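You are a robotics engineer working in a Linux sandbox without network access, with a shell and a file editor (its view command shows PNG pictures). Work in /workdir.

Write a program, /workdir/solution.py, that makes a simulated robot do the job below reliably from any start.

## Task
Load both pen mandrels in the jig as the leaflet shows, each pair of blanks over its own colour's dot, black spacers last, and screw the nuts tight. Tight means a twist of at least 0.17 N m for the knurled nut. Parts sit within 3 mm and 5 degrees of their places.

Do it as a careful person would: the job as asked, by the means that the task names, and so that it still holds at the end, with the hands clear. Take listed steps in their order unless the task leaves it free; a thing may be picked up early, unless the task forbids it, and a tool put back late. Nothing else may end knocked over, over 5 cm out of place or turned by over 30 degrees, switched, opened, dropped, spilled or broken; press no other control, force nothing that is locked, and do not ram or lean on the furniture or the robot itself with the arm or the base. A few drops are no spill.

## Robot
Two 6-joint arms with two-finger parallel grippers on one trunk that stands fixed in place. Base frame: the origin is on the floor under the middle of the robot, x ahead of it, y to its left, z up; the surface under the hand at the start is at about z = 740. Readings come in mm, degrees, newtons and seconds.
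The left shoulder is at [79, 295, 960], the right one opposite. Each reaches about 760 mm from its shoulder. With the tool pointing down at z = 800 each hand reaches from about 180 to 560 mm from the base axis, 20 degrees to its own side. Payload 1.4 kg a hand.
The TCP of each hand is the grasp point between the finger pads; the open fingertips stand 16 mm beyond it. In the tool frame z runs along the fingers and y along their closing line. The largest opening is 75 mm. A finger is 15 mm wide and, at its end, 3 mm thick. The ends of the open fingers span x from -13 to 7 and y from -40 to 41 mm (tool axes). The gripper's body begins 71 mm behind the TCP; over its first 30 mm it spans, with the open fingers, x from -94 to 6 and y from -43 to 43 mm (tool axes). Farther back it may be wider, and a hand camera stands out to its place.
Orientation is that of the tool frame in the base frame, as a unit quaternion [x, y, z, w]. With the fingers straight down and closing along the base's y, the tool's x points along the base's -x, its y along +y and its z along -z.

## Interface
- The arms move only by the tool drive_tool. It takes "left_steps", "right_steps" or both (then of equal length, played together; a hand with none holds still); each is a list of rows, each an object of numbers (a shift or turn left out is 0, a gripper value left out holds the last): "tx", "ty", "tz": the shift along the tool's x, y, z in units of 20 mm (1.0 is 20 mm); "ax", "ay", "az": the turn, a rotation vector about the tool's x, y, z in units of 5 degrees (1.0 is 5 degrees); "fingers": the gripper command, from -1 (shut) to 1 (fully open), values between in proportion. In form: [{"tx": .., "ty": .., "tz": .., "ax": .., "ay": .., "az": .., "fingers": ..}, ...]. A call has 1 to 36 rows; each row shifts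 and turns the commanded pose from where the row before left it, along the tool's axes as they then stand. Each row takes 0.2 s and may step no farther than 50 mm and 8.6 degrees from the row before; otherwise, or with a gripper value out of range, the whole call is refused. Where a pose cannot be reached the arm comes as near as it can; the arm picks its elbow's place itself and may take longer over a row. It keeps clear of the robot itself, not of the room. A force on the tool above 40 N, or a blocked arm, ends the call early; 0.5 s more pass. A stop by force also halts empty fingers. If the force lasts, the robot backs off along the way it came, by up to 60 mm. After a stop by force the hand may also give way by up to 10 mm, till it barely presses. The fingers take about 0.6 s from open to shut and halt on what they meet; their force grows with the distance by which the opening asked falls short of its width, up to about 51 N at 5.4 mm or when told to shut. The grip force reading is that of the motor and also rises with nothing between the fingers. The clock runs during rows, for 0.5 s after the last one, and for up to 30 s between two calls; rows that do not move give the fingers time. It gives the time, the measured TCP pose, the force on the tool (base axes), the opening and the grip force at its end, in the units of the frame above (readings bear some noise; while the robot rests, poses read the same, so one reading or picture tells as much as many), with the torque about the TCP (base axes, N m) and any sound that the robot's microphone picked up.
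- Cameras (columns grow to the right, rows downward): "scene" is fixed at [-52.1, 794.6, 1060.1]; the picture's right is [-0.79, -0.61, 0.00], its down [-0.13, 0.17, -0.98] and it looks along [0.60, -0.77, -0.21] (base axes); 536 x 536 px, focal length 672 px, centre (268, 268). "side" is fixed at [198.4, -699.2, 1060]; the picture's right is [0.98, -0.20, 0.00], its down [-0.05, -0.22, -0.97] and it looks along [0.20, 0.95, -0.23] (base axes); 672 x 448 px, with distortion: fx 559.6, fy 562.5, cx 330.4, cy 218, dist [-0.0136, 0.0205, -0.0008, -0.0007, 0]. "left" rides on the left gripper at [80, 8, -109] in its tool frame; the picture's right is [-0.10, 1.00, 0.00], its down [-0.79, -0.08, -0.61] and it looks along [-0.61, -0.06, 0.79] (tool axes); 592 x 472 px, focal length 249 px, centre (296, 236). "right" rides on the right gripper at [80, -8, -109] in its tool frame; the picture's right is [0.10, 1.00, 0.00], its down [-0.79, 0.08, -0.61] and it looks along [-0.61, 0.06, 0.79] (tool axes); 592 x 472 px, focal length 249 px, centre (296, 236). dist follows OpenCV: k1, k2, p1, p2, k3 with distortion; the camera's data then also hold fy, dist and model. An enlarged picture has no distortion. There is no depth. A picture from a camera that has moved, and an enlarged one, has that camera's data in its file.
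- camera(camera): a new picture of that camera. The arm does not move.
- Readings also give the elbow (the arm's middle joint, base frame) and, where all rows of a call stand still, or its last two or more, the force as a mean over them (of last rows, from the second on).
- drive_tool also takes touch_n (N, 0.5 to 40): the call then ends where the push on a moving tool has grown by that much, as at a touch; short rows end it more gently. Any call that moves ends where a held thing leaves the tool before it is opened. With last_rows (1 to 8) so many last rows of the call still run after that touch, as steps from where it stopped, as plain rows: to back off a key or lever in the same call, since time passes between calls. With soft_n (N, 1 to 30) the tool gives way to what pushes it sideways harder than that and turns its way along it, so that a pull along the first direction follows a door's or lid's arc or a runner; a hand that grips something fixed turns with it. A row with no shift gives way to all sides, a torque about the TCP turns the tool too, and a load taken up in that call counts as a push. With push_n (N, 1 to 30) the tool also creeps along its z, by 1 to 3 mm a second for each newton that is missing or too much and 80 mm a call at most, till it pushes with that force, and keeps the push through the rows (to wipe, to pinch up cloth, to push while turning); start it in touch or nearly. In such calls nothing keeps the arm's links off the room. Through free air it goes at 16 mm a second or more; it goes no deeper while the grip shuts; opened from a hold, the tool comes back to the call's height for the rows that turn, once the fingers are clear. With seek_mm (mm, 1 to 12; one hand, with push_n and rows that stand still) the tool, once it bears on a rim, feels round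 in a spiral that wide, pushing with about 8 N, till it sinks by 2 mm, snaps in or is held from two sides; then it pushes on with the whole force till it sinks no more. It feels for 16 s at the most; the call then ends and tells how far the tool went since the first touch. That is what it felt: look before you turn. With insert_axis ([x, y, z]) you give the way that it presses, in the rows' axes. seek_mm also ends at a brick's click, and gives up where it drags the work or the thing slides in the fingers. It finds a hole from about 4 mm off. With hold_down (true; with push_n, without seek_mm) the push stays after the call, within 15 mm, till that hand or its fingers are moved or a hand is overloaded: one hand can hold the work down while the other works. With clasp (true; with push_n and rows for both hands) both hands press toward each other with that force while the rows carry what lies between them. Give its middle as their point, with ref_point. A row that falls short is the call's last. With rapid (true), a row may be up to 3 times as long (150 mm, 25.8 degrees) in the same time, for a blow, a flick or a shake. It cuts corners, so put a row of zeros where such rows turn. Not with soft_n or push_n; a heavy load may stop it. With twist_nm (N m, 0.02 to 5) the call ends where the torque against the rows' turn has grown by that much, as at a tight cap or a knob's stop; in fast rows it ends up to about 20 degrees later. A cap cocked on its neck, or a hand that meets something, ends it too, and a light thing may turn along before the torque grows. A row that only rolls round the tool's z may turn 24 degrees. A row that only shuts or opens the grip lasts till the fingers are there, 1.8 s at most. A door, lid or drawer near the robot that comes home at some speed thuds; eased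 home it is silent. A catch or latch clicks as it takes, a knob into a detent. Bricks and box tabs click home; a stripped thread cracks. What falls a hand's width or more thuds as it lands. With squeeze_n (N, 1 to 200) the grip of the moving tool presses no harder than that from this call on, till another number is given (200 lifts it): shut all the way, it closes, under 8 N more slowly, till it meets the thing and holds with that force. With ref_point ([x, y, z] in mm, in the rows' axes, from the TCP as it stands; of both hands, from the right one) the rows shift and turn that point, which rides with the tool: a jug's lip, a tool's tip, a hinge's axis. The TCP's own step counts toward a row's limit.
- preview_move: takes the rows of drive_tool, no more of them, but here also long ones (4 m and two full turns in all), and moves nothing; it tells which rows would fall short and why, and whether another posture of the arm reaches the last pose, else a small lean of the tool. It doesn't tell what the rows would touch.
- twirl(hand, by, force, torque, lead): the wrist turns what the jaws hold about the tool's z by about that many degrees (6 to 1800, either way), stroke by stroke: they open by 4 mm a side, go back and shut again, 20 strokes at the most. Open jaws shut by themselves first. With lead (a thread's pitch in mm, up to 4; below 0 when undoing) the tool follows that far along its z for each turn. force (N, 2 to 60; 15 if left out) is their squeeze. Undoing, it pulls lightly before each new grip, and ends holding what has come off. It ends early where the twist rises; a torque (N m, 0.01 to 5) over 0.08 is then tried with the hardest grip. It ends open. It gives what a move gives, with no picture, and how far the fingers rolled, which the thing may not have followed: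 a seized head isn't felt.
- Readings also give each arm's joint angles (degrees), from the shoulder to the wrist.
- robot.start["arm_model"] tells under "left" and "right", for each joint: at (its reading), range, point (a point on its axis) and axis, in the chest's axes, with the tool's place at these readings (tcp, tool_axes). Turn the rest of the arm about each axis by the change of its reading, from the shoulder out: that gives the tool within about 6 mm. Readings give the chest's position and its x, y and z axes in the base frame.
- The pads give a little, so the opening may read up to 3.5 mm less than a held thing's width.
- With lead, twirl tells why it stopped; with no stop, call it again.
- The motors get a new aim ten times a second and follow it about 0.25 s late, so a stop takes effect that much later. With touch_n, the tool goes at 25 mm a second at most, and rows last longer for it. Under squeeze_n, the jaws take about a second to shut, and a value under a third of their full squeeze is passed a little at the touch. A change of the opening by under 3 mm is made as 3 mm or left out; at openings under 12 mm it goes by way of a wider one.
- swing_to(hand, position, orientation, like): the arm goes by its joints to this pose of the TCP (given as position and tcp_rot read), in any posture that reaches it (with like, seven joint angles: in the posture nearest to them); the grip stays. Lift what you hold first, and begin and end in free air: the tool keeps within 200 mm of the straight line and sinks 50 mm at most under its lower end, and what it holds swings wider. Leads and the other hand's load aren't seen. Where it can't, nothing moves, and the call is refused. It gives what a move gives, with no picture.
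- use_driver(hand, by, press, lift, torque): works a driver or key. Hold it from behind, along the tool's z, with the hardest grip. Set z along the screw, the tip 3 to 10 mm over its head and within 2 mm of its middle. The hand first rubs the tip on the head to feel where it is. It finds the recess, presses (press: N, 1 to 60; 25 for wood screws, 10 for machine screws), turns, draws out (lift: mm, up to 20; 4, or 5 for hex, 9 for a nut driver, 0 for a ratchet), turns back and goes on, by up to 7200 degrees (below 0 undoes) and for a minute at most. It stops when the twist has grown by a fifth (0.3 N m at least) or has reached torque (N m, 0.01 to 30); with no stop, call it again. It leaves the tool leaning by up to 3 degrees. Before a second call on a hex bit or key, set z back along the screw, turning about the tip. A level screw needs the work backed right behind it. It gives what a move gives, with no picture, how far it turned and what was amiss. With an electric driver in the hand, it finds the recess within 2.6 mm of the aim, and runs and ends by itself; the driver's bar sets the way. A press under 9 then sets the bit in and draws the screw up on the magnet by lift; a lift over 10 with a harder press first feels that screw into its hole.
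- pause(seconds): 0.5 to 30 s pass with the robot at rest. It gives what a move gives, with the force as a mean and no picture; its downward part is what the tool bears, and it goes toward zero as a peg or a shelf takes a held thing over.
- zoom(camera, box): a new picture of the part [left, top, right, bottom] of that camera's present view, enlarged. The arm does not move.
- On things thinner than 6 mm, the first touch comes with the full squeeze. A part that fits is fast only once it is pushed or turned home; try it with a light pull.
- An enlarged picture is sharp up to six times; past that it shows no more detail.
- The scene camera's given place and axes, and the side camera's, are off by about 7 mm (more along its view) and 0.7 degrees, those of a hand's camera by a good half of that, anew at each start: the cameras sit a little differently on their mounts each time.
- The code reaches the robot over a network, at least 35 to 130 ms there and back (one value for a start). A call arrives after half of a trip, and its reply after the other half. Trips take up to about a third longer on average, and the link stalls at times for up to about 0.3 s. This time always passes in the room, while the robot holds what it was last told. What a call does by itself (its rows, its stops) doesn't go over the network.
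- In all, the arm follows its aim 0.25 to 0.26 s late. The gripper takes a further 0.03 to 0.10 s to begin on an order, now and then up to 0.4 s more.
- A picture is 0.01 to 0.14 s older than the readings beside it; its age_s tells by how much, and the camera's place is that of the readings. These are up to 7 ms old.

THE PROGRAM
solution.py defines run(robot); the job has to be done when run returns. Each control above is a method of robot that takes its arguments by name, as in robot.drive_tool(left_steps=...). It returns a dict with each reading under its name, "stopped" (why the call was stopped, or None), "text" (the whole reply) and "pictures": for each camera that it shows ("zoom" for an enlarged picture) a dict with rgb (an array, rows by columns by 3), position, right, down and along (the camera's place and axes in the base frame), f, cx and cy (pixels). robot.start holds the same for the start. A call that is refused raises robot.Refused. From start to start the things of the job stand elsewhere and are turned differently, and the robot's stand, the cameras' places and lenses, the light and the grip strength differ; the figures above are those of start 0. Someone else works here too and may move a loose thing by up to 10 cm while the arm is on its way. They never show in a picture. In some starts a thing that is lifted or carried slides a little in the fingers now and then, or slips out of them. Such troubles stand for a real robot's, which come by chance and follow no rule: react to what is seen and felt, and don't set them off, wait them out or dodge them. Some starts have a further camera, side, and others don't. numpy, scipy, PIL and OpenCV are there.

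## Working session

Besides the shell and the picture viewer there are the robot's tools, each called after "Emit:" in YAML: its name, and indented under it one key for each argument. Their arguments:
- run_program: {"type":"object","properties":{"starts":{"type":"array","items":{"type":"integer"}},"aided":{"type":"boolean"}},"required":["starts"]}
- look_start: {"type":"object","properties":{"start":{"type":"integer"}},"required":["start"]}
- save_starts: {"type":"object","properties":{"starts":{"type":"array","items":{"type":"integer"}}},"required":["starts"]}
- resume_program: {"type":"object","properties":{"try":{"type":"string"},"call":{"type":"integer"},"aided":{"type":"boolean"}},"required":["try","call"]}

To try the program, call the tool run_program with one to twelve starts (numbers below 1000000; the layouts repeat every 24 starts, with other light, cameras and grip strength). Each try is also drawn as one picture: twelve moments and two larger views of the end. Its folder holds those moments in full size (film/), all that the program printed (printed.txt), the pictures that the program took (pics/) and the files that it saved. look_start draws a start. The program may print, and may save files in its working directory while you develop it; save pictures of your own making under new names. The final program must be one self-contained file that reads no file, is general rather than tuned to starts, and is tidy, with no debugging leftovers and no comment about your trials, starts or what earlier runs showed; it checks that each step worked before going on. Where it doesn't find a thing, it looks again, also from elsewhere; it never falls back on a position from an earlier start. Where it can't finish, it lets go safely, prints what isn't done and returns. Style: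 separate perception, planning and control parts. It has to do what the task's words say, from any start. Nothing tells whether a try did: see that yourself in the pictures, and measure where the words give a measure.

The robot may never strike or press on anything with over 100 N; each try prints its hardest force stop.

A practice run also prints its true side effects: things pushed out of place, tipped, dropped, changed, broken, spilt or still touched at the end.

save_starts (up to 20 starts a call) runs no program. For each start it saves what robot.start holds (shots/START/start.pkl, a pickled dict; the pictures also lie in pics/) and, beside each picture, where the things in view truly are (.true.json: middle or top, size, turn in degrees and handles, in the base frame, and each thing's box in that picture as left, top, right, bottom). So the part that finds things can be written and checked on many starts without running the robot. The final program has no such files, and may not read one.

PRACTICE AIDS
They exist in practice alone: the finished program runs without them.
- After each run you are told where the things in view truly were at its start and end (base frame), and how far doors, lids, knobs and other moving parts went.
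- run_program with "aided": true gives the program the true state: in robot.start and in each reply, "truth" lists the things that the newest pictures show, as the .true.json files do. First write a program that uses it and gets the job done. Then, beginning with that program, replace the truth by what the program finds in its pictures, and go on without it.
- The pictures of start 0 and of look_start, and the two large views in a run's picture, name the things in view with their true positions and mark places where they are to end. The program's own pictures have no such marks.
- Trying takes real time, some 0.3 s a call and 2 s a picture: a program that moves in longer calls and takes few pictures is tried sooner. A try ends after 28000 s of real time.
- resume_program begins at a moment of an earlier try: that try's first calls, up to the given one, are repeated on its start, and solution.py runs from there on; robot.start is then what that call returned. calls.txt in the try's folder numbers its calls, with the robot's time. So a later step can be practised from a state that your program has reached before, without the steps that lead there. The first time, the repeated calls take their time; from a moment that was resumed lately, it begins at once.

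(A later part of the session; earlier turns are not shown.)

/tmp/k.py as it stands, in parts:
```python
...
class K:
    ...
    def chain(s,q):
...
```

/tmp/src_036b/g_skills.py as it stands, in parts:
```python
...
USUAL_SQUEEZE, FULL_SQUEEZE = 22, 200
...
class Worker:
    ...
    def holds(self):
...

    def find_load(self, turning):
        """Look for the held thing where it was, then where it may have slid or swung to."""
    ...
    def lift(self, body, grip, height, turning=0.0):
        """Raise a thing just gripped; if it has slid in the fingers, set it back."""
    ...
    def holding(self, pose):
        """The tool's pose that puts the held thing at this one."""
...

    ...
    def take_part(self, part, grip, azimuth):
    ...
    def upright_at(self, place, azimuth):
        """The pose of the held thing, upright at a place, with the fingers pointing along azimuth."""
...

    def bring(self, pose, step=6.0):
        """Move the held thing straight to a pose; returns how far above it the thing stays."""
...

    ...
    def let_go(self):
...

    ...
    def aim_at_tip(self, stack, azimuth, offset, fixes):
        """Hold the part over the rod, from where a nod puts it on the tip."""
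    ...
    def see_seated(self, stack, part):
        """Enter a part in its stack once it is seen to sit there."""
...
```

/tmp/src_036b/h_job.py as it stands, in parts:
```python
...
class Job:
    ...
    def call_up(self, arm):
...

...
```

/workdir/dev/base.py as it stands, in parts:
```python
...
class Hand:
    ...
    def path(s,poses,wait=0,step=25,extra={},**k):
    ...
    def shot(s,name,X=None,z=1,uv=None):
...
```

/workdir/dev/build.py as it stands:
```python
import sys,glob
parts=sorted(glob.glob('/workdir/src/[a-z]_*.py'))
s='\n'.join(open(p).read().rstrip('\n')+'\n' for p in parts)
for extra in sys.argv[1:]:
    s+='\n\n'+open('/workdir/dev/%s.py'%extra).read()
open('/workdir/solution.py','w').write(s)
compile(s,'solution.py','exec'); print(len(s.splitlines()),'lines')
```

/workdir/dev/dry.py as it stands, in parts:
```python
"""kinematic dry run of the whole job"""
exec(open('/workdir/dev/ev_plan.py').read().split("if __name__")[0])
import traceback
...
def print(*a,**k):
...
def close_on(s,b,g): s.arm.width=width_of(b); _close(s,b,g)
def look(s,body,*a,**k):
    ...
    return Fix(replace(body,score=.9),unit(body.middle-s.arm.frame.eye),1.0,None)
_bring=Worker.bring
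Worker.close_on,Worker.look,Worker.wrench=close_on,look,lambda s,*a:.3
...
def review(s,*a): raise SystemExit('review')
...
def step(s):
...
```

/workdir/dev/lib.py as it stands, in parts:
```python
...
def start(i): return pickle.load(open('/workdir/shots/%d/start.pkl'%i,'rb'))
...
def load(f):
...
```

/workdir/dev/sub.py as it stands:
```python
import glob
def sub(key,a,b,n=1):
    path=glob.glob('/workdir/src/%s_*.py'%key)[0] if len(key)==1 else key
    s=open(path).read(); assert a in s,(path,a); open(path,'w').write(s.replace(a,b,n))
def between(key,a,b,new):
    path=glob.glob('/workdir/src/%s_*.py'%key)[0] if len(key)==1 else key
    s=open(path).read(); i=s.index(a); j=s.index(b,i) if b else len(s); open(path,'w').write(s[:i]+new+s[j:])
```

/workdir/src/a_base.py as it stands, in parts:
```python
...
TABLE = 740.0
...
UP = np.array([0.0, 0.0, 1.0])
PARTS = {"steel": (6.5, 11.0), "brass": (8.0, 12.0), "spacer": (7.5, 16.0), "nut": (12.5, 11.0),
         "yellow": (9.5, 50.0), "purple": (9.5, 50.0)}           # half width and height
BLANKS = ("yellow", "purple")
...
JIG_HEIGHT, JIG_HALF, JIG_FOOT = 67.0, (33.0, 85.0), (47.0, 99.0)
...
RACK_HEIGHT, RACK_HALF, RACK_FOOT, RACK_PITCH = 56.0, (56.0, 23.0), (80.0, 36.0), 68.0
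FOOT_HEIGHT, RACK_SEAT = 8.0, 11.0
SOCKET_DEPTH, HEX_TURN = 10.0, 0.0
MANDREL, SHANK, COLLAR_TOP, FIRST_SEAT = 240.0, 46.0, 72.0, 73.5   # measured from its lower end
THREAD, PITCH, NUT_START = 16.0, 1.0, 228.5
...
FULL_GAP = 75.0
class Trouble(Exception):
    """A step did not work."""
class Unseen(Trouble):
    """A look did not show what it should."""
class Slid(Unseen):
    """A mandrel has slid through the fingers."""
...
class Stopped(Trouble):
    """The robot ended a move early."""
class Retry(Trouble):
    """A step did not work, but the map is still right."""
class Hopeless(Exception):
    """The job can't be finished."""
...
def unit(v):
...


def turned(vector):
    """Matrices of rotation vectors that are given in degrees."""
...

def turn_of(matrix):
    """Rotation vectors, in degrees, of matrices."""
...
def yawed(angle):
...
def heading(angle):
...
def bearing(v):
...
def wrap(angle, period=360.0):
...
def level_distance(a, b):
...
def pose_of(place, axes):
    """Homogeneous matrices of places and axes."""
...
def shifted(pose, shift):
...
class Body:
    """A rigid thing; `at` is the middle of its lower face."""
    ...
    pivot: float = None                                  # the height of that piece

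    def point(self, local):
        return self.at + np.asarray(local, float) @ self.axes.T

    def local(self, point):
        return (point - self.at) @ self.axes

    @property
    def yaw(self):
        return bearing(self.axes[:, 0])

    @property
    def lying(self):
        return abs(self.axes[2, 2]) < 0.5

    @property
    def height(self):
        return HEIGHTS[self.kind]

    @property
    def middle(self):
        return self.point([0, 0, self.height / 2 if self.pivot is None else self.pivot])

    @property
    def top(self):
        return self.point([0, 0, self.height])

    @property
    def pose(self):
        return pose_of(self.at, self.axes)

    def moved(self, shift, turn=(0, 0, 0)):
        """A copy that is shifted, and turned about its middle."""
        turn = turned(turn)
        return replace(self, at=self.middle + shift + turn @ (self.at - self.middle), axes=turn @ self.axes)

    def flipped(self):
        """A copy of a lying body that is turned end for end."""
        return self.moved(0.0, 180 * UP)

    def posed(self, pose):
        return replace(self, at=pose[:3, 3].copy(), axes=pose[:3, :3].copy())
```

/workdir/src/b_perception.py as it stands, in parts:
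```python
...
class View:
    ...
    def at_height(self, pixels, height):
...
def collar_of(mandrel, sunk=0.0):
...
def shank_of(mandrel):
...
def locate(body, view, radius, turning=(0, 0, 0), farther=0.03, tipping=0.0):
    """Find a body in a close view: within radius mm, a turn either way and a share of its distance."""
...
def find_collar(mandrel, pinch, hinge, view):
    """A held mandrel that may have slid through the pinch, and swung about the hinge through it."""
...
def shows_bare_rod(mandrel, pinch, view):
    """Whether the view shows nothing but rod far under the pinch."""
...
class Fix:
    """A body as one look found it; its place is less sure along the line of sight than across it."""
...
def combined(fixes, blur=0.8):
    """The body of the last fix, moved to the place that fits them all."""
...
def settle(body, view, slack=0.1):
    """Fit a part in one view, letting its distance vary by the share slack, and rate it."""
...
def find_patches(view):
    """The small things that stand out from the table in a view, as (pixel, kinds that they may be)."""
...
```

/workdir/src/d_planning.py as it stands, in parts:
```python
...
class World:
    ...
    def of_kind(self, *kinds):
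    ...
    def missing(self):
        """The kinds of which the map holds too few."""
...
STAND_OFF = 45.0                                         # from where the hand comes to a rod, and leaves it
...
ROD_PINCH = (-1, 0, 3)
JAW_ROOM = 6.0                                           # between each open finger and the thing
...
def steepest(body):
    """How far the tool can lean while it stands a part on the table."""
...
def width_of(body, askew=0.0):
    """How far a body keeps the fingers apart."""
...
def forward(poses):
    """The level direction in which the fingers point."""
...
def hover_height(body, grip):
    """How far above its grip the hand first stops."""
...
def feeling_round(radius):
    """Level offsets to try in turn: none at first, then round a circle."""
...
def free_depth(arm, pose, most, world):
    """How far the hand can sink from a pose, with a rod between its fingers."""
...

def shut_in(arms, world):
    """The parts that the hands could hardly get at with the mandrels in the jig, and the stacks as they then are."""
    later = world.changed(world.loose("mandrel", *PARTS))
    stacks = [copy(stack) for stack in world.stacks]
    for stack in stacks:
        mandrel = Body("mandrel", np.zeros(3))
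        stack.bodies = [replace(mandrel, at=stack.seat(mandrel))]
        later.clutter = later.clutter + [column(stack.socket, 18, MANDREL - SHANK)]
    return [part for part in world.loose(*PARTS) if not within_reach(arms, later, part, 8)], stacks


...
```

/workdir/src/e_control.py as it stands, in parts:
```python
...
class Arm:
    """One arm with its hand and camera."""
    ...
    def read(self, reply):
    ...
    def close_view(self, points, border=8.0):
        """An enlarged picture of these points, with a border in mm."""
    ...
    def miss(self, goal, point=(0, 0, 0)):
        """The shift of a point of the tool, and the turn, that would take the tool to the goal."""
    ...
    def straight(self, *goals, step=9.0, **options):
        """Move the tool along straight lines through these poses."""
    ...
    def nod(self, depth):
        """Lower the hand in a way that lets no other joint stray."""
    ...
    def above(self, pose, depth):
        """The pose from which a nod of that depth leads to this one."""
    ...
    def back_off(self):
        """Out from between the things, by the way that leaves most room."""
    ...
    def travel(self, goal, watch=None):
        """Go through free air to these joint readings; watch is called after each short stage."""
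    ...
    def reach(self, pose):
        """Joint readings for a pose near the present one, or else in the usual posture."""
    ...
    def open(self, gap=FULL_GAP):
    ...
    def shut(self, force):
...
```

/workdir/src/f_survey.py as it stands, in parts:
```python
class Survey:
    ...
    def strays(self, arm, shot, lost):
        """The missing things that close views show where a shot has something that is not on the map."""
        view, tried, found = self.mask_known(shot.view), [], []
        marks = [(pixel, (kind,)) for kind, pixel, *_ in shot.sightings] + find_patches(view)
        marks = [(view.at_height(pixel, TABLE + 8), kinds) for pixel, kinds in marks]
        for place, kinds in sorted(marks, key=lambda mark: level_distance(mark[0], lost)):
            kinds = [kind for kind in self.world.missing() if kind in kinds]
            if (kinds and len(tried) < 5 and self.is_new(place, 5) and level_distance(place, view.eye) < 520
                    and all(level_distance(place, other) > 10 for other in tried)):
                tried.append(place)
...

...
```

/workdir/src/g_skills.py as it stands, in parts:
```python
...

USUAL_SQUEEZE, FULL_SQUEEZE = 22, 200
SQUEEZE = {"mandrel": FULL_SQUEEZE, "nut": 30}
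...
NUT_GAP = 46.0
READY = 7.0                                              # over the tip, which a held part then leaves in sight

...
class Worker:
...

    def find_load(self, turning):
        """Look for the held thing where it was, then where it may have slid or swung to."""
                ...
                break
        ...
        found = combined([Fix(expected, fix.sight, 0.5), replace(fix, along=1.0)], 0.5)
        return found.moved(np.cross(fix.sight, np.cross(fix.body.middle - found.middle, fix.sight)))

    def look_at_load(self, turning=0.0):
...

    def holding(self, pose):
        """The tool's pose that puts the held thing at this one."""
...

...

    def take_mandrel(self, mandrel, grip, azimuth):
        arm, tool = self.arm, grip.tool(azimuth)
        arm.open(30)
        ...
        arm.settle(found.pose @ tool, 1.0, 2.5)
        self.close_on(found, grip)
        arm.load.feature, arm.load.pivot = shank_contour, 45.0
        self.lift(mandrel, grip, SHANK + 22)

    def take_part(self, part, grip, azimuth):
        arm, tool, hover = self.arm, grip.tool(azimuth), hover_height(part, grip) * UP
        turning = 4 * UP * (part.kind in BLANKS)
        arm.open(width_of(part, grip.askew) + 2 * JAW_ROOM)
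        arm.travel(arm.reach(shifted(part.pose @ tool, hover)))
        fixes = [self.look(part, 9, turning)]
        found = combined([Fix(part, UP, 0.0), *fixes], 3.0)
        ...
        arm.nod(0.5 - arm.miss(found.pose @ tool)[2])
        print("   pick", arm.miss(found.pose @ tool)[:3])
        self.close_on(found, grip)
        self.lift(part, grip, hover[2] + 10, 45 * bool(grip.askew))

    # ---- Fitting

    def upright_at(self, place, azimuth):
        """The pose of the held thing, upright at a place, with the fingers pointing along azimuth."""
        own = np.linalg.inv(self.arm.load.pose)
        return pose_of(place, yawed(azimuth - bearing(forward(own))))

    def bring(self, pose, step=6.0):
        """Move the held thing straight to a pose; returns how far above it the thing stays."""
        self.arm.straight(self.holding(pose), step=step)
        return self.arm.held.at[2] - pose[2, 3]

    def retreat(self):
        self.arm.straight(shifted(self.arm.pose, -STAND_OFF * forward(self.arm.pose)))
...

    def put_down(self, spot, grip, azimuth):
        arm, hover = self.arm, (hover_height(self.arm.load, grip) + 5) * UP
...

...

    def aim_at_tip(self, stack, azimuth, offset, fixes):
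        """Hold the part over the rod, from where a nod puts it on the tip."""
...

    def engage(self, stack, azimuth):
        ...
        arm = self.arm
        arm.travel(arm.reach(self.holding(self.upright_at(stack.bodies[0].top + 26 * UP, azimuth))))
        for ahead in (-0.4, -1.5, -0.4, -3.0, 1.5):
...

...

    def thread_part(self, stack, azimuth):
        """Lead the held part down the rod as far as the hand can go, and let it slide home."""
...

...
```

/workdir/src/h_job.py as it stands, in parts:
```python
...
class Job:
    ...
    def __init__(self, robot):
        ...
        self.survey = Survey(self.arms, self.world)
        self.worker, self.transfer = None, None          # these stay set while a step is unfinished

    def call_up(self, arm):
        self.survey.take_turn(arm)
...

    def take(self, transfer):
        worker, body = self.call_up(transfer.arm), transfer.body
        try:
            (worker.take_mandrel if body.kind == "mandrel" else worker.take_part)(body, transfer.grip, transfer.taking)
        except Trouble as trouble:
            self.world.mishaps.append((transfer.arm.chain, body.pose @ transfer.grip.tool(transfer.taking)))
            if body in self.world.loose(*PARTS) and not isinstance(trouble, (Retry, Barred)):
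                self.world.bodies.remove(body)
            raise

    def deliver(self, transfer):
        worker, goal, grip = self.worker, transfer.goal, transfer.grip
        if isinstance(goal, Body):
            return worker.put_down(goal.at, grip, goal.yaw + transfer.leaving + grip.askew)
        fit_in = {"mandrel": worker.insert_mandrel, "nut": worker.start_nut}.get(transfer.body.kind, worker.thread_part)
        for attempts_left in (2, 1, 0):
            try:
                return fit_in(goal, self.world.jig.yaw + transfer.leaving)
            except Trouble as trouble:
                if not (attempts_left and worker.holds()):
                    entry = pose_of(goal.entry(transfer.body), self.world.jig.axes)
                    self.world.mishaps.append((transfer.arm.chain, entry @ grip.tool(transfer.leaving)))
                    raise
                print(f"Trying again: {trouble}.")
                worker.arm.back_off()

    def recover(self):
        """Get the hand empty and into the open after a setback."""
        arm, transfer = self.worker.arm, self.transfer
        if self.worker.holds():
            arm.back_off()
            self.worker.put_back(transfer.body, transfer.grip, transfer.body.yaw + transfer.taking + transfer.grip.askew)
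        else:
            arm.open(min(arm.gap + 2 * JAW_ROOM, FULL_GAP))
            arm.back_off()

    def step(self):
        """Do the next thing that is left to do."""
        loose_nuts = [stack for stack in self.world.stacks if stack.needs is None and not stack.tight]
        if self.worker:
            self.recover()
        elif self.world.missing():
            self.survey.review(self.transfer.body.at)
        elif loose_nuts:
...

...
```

```bash
cd /workdir; cat > /tmp/p3.py <<'E'
import sys; sys.path.insert(0,'/workdir/dev')
from sub import *
between('f','        marks = [(pixel, (kind,))','            kinds = [kind for','''        patches = sorted(find_patches(view), key=lambda patch: level_distance(view.at_height(patch[0], TABLE), lost))
        for pixel, kinds in [(pixel, (kind,)) for kind, pixel, *_ in shot.sightings] + patches:
            place = view.at_height(pixel, TABLE + 8)
''')
sub('g','USUAL_SQUEEZE, FULL_SQUEEZE = 22, 200','LOOSE_SQUEEZE, USUAL_SQUEEZE, FULL_SQUEEZE = 2, 22, 200')
sub('g','''READY = 7.0 ''','''CARRIED = TABLE + JIG_HEIGHT + 14                        # the height of a carried mandrel's lower end
NEW_HOLD, HIGHEST_HOLD = 112.0, 148.0                    # on a mandrel; from higher, its hexagon is out of sight
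READY = 7.0 ''')
between('g','    def find_load(self, turning):','    def holding(self, pose):','''    @property
    def held_at(self):
        """How far from its lower end the mandrel is held."""
        return self.arm.load.local(ROD_PINCH)[2]

    def find_held_mandrel(self, sunk):
        arm = self.arm
        held = collar_of(arm.held, SOCKET_DEPTH + 2) if sunk else shank_of(arm.held)
        pinch = held.point(self.held_at * UP)
        view = arm.close_view(pinch - np.outer([20, 105], held.axes[:, 2]), 22)
        found = locate(held, view, 4, farther=0.0, tipping=1.5)
        if found.score < 0.65:
            found = max(found, find_collar(held, pinch, arm.pose[:3, 1], view), key=lambda body: body.score)
        if found.score < 0.5 and shows_bare_rod(held, pinch, view):
            raise Slid("the mandrel has slid through the fingers")
        if found.score < 0.5:
            raise Unseen("the mandrel is not seen in the hand")
        return Fix(found, unit(found.middle - view.eye))

    def find_held_part(self, turning):
        """Look for the part where it was, then where it may have slid or swung to."""
        held, pads = self.arm.held, self.arm.pose[:3, 1]
        axis, clear = held.axes[:, 2], 0.48 if held.kind == "steel" else 0.58
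        fixes = [self.look(held, 6, turning * axis, farther=0.0, least=0.0, held=True)]
        for swing in (0, 18):
            if fixes[-1].body.score > clear:
                break
            rough = self.look(held.moved(-5 * UP), 15, swing * pads, least=0.0, held=True).body
            fixes.append(self.look(rough, 4, swing / 4 * pads, farther=0.0, least=0.0, held=True))
            fixes[-1].body.score -= 0.08 * bool(swing)
        fix = max(fixes, key=lambda each: each.body.score)
        if fix.body.score < clear - 0.15:
            raise Unseen(f"the {held.kind} is not seen in the hand")
        return fix

    def look_at_load(self, turning=0.0, sunk=False):
        """Correct where the held thing sits between the fingers."""
        arm = self.arm
        if not self.holds():
            raise Trouble(f"the {arm.load.kind} is not in the hand")
        fix = self.find_held_mandrel(sunk) if arm.load.kind == "mandrel" else self.find_held_part(turning)
        found, axis = fix.body, arm.held.axes[:, 2]
        if found.axes[:, 2] @ axis > 0.998:              # unless it has swung, the grip tells its distance too
            expected = arm.held.moved(axis * ((found.at - arm.held.at) @ axis))
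            expected.pivot = found.pivot
            blend = combined([Fix(expected, fix.sight, 0.5), replace(fix, along=1.0)], 0.5)
            found = found.moved(fix.sight * ((blend.middle - found.middle) @ fix.sight))
        print("   load", (found.at - arm.held.at).round(1), turn_of(found.axes @ arm.held.axes.T).round(1), "%.2f" % found.score)
        arm.load = found.posed(np.linalg.inv(arm.pose) @ found.pose)

    def watch_mandrel(self):
        """A mandrel that slides stays between the fingers, so only a look tells."""
        before = self.held_at
        try:
            self.look_at_load()
        except Slid:
            raise
        except Unseen:
            return
        if self.held_at > min(before + 8, HIGHEST_HOLD):
            raise Slid("the mandrel has slid in the fingers")

    def carry(self, pose):
        """Take the held thing through free air, to this pose of the tool."""
        self.arm.travel(self.arm.reach(pose), self.watch_mandrel if self.arm.load.kind == "mandrel" else None)

''')
sub('g','''    def take_mandrel(self, mandrel, grip, azimuth):''','''    def lift(self, part, grip, height):
        """Raise a part just gripped; if it has slid in the fingers, set it back."""
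        arm = self.arm
        arm.straight(shifted(arm.pose, height * UP))
        self.look_at_load(45 * bool(grip.askew))
        if arm.load.local(grip.pinch)[2] > part.height + 1.5:
            arm.straight(shifted(arm.pose, min(part.middle[2] - arm.held.middle[2], 0) * UP), step=7)
            arm.open(arm.gap + 2 * JAW_ROOM)
            self.world.bodies.append(part)
            arm.back_off()
            raise Retry(f"the {part.kind} slid in the fingers")

    def regain_mandrel(self):
        """Let the mandrel stand on what is under it, and slide the loose fingers down its rod."""
        arm = self.arm
        arm.straight(shifted(arm.pose, min(TABLE + MANDREL - THREAD - arm.pose[2, 3], 0) * UP))
        arm.shut(LOOSE_SQUEEZE)
        for _ in range(9):
            aside, depth = np.zeros(3), arm.pose[2, 3] - TABLE - NEW_HOLD
            with suppress(Unseen):
                self.look_at_load(sunk=True)
                aside = np.clip(-self.held_at * arm.held.axes[:, 2], -10, 10) * [1, 1, 0]
                depth = self.held_at - NEW_HOLD
            goal = shifted(arm.pose, aside - free_depth(arm, shifted(arm.pose, aside), min(depth, 20), self.world) * UP)
            print("   regain", arm.pose[:3, 3].round(), "depth %.0f" % depth, aside.round(1), arm.miss(goal)[:3].round(1), arm.gap)
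            if arm.miss(goal)[2] > -6:
                break
            arm.straight(goal, step=6)
            if arm.miss(goal)[2] < -12:                  # the fingers stand on something
                break
        arm.shut(FULL_SQUEEZE)

    def raise_mandrel(self):
        """Lift the held mandrel over rack and jig; where it has slid far, grip it anew."""
        arm = self.arm
        for _ in range(6):
            arm.straight(shifted(arm.pose, max(CARRIED - arm.held.at[2], 0) * UP))
            try:
                self.look_at_load()
                slid = self.held_at > HIGHEST_HOLD
            except Unseen:
                slid = True
            if slid and not arm.held.lying:
                print("Gripping the mandrel anew.")
                self.regain_mandrel()
            elif arm.held.at[2] > CARRIED - 8:
                return
        raise Trouble("the mandrel keeps sliding through the fingers")

    def take_mandrel(self, mandrel, grip, azimuth):''')
sub('g','''        self.close_on(found, grip)
        arm.load.feature, arm.load.pivot = shank_contour, 45.0
        self.lift(mandrel, grip, SHANK + 22)
''','''        return found
''')
sub('g','def take_mandrel(self, mandrel, grip, azimuth):\n','''def come_from_the_side(self, mandrel, grip, azimuth):
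        """Put the open fingers round a standing mandrel; returns it as it was seen."""
''')
between('g','    def take_part(self, part, grip, azimuth):','        arm.open(width_of(part, grip.askew)','''    def come_from_above(self, part, grip, azimuth):
        """Put the open fingers round a thing on the table; returns it as it was seen."""
        arm, tool, hover = self.arm, grip.tool(azimuth), hover_height(part, grip) * UP
        turning = UP * (10 if part.lying else 4 * (part.kind in BLANKS))
''')
sub('g','fixes = [self.look(part, 9, turning)]','fixes = [self.look(part, 12, turning)]')
between('g','        print("   pick"','    # ---- Fitting','''        print("   pick", arm.miss(found.pose @ tool)[:3])
        return found

    def take(self, body, grip, azimuth):
        arm, standing_mandrel = self.arm, body.kind == "mandrel" and not body.lying
        found = (self.come_from_the_side if standing_mandrel else self.come_from_above)(body, grip, azimuth)
        body.at, body.axes = found.at, found.axes
        if np.linalg.norm(arm.miss(found.pose @ grip.tool(azimuth))[:3]) > 6:
            raise Retry(f"the fingers do not get round the {body.kind}")
        self.close_on(found, grip)
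        self.world.bodies.remove(body)
        if body.kind == "mandrel":
            self.raise_mandrel()
        else:
            self.lift(body, grip, hover_height(body, grip) + 10)

''')
between('g','    def put_down(self, spot, grip, azimuth):','    def aim_at_tip(','''    def standing_at(self, spot, azimuth):
        """The tool's pose that stands the held part on a spot; where the hand can't get so low, the part leans."""
        part, tool = self.arm.load, self.holding(self.upright_at(np.zeros(3), azimuth))
        lean = max(np.degrees(np.arccos(-tool[2, 2])) - steepest(part), 0)
        return pose_of(spot + PARTS[part.kind][0] * np.sin(np.radians(lean)) * UP, turned(lean * heading(azimuth + 90))) @ tool

    def put_down(self, spot, grip, azimuth):
        arm, hover = self.arm, (self.arm.load.height - grip.height + 27) * UP
        self.carry(shifted(self.standing_at(spot, azimuth), hover))
        with suppress(Unseen):                           # the table stops it in any case
            self.look_at_load()
        goal = self.standing_at(spot, azimuth)
        arm.straight(arm.above(goal, 6), step=7)
        arm.nod(3 - arm.miss(goal)[2])
        part = Body(arm.load.kind, arm.held.at * [1, 1, 0] + TABLE * UP, yawed(arm.held.yaw))
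        arm.open(width_of(part, grip.askew) + 2 * JAW_ROOM)
        arm.straight(shifted(arm.pose, hover), step=7)
        found = self.look(part, 9, 6 * UP * (part.kind in BLANKS)).body
        self.world.bodies.append(replace(found, at=found.at * [1, 1, 0] + TABLE * UP))

    def enter(self, mouth):
        """Feel the held mandrel's taper into a hole."""
        arm = self.arm
        self.carry(self.holding(shifted(mouth, 14 * UP)))
        for offset in feeling_round(2.5):
            self.look_at_load()
            arm.settle(self.holding(shifted(mouth, offset + 3 * UP)), 0.8, 3.0, point=arm.load.at)
            if self.bring(shifted(mouth, offset - 22 * UP)) < 6.5:
                return
            self.bring(shifted(mouth, offset + 4 * UP))
        raise Trouble("the mandrel does not enter its hole")

    def let_stand(self, mandrel):
        """Let go of the held mandrel, once it is seen to stand in its hole as this one."""
        self.look_at_load(sunk=True)
        collar, wanted = (each.point(COLLAR_TOP * UP) for each in (self.arm.held, mandrel))
        print("   stand", (collar - wanted).round(1))
        if level_distance(collar, wanted) > 7 or collar[2] - wanted[2] > SOCKET_DEPTH + 12:
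            raise Trouble("the mandrel is not in its hole")
        self.world.bodies.append(mandrel)
        self.let_go()

    def put_back(self, body, grip, azimuth):
        """Return a part to where it was taken from, a mandrel to the rack."""
        if body.kind != "mandrel":
            return self.put_down(body.middle * [1, 1, 0] + TABLE * UP, grip, azimuth)
        self.raise_mandrel()
        hole = free_hole(self.world, body)
        seat = self.upright_at(hole, bearing(hole - self.arm.chain.points[0]))
        self.enter(shifted(seat, SHANK * UP))
        self.bring(shifted(seat, -2 * UP))
        self.let_stand(Body("mandrel", hole, seat[:3, :3]))

    def find_socket(self, stack, tool):
        """Place a socket by looking past the held mandrel on both sides."""
        socket, ahead, fixes = Body("socket", stack.socket, self.world.jig.axes), forward(tool), []
        left = np.cross(UP, ahead) * np.sign(np.cross(UP, ahead) @ (self.arm.pose - tool)[:3, 3])
        for side in (45, -45):
            self.carry(shifted(tool, side * left - 70 * ahead))
            fixes.append(self.look(socket, 9))
        return combined(fixes)

    def insert_mandrel(self, stack, azimuth):
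        arm, jig = self.arm, self.world.jig
        axes = self.upright_at(stack.socket, azimuth)[:3, :3]
        axes = yawed(wrap(jig.yaw - bearing(axes[:, 0]), 60)) @ axes
        socket = self.find_socket(stack, self.holding(pose_of(stack.socket + 18 * UP, axes)))
        self.enter(pose_of(socket.at, axes))
        mandrel = Body("mandrel", socket.at - (SHANK + SOCKET_DEPTH) * UP, jig.axes)
        for twist in (0, 5, -5, 10, -10, 18, -18, 0):
            if self.bring(pose_of(mandrel.at - 4 * UP, yawed(twist) @ axes)) < 7.5:
                break
            self.look_at_load(sunk=True)
        found = arm.held
        self.let_stand(mandrel)
        with suppress(Unseen):
            found = self.look(collar_of(mandrel, SOCKET_DEPTH + 2), 14, 30 * UP, least=0.45).body
        if found.at[2] - mandrel.at[2] > 5:
            mandrel.at, mandrel.axes = mandrel.at + SOCKET_DEPTH * UP, yawed(found.yaw)
            raise Retry("the mandrel stands too high in its socket")
        stack.bodies.append(mandrel)

''')
sub('g','''        arm.travel(arm.reach(self.holding(self.upright_at(stack.bodies[0].top + 26 * UP, azimuth))))''','''        self.carry(self.holding(self.upright_at(stack.bodies[0].top + 26 * UP, azimuth)))''')
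sub('g','''    def thread_part(self, stack, azimuth):''','''    def look_on_rod(self, stack, kind, grip, azimuth):
        """A part that was lost at the rod may have slid down it."""
        part = Body(kind, np.zeros(3), yawed(azimuth))
        part.at = stack.bodies[0].point(NUT_START * UP) if kind == "nut" else stack.seat(part)
        tool = pose_of(part.at, np.eye(3)) @ grip.tool(azimuth)
        rise = max(stack.entry(part)[2] - part.at[2] - 80, 0)
        self.arm.travel(self.arm.reach(shifted(tool, rise * UP - STAND_OFF * forward(tool))))
        with suppress(Unseen):
            self.see_seated(stack, part)

    def thread_part(self, stack, azimuth):''')
sub('d','''def shut_in(arms, world):''','''def free_hole(world, mandrel):
    """The floor of the free hole in the rack that is nearest to where a mandrel was taken from."""
    rack = world.of_kind("rack")[0]
    holes = [rack.point([side * RACK_PITCH / 2, 0, RACK_SEAT]) for side in (1, -1)]
    hole = min((hole for hole in holes if all(level_distance(hole, other.at) > 20 for other in world.of_kind("mandrel"))),
               key=lambda hole: level_distance(hole, mandrel.at))
    return np.r_[mandrel.at[:2], hole[2]] if level_distance(hole, mandrel.at) < 12 else hole


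def shut_in(arms, world):''')
# ---------------- job
between('h','    def take(self, transfer):','    def step(self):','''    def take(self, transfer):
        worker, body = self.call_up(transfer.arm), transfer.body
        try:
            worker.take(body, transfer.grip, transfer.taking)
        except Trouble as trouble:
            self.world.mishaps.append((transfer.arm.chain, body.pose @ transfer.grip.tool(transfer.taking)))
            if not isinstance(trouble, (Retry, Barred)):
                self.doubt(body)
            raise

    def doubt(self, body):
        """A part that was not where the map has it is taken off the map; a mandrel only the third time."""
        self.doubted.append(body)
        if body in self.world.bodies and (body.kind in PARTS or body.lying or self.doubted.count(body) > 2):
            self.world.bodies.remove(body)

    def deliver(self, transfer):
        worker, goal, grip, kind = self.worker, transfer.goal, transfer.grip, transfer.body.kind
        if isinstance(goal, Body):
            return worker.put_down(goal.at, grip, goal.yaw + transfer.leaving + grip.askew)
        fit_in = {"mandrel": worker.insert_mandrel, "nut": worker.start_nut}.get(kind, worker.thread_part)
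        for attempts_left in (3, 2, 1, 0):
            try:
                return fit_in(goal, self.world.jig.yaw + transfer.leaving)
            except Trouble as trouble:
                if not worker.holds():
                    raise
                if not attempts_left:
                    entry = pose_of(goal.entry(transfer.body), self.world.jig.axes)
                    self.world.mishaps.append((transfer.arm.chain, entry @ grip.tool(transfer.leaving)))
                    raise
                print(f"Trying again: {trouble}.")
            worker.raise_mandrel() if kind == "mandrel" else worker.arm.back_off()

    def recover(self):
        """Get the hand empty and into the open after a setback."""
        worker, arm, transfer = self.worker, self.worker.arm, self.transfer
        kind, goal, self.lost = transfer.body.kind, transfer.goal, arm.pose[:3, 3]
        if worker.holds():
            if kind in PARTS:
                arm.back_off()
            return worker.put_back(transfer.body, transfer.grip, transfer.body.yaw + transfer.taking + transfer.grip.askew)
        arm.open(min(arm.gap + 2 * JAW_ROOM, FULL_GAP))
        arm.back_off()
        if (isinstance(goal, Stack) and goal.bodies and goal.needs == kind and kind in self.world.missing()
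                and level_distance(self.lost, goal.socket) < 80):
            worker.look_on_rod(goal, kind, transfer.grip, self.world.jig.yaw + transfer.leaving)

''')
sub('h','self.survey.review(self.transfer.body.at)','self.survey.review(self.world.jig.at if self.lost is None else self.lost)')
sub('h','''        self.worker, self.transfer = None, None          # these stay set while a step is unfinished
''','''        self.worker, self.transfer = None, None          # these stay set while a step is unfinished
        self.lost, self.doubted = None, []
''')
E
python3 /tmp/p3.py; python3 dev/build.py; sed -i 's/^_bring=Worker.bring/def fhm(s,sunk):\n    s.arm.n+=1; return Fix(replace(s.arm.held,score=.9),unit(s.arm.held.middle-s.arm.frame.eye))\nWorker.find_held_mandrel=fhm/' dev/dry.py; timeout 500 python3 dev/dry.py 0 1
```

```text
2875 lines
0 [8, 8] [True, True] calls 546 t 1043 9s
1 [8, 8] [True, True] calls 582 t 1136 11s
```

```bash
cd /workdir; python3 - <<'E'
import sys; sys.path.insert(0,'/workdir/dev')
from sub import *
sub('g','min(depth, 20), self.world)','np.clip(depth, 1, 20), self.world)')
E
cat > dev/x_short.py <<'E'
LEVEL=3
class Enough(Exception): pass
_step2=Job.step
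def step2(s):
    if not s.worker and min(len(k.bodies) for k in s.world.stacks)>=LEVEL: raise Hopeless('enough')
    _step2(s)
Job.step=step2
E
cat > dev/x_inject.py <<'E'
# lets go of held things on purpose, to practise finding them again
KINDS={'mandrel':2,'steel':1,'yellow':1,'purple':0,'brass':1,'spacer':1,'nut':1}
INJ={'left':None,'rng':None}
_take3=Job.take
def take3(s,T):
    if INJ['rng'] is None: INJ['rng']=np.random.default_rng(int(abs(s.arms[0].robot.start['left_position'][0])*10))
    INJ['left']=None; _take3(s,T)
    if KINDS[T.body.kind]>0 and isinstance(T.goal,Stack):
        KINDS[T.body.kind]-=1; INJ['left']=int(INJ['rng'].integers(8,40) if T.body.kind=='mandrel' else INJ['rng'].integers(2,16))
Job.take=take3
_drive=Arm.drive
def drive(s,aims,**o):
    if INJ['left'] is None or s.load is None or o: return _drive(s,aims,**o)
    if len(aims)<=INJ['left']:
        INJ['left']-=len(aims); return _drive(s,aims,**o)
    k=max(INJ['left'],1); INJ['left']=None; _drive(s,aims[:k])
    print('   INJECT',s.load.kind,s.pose[:3,3].round(),'call',s.robot.n)
    s.read(s.robot.drive_tool(**{s.side+'_steps':[{'fingers':2*(s.gap+7)/75-1}]}))
    s.read(s.robot.drive_tool(**{s.side+'_steps':[{'fingers':-1.}]}))
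    if s.gap<2: raise Stopped('the held thing left (on purpose)')
    if len(aims)>k: _drive(s,aims[k:])
Arm.drive=drive
E
python3 dev/build.py hooks x_full x_short x_inject
```

```text
3014 lines
```

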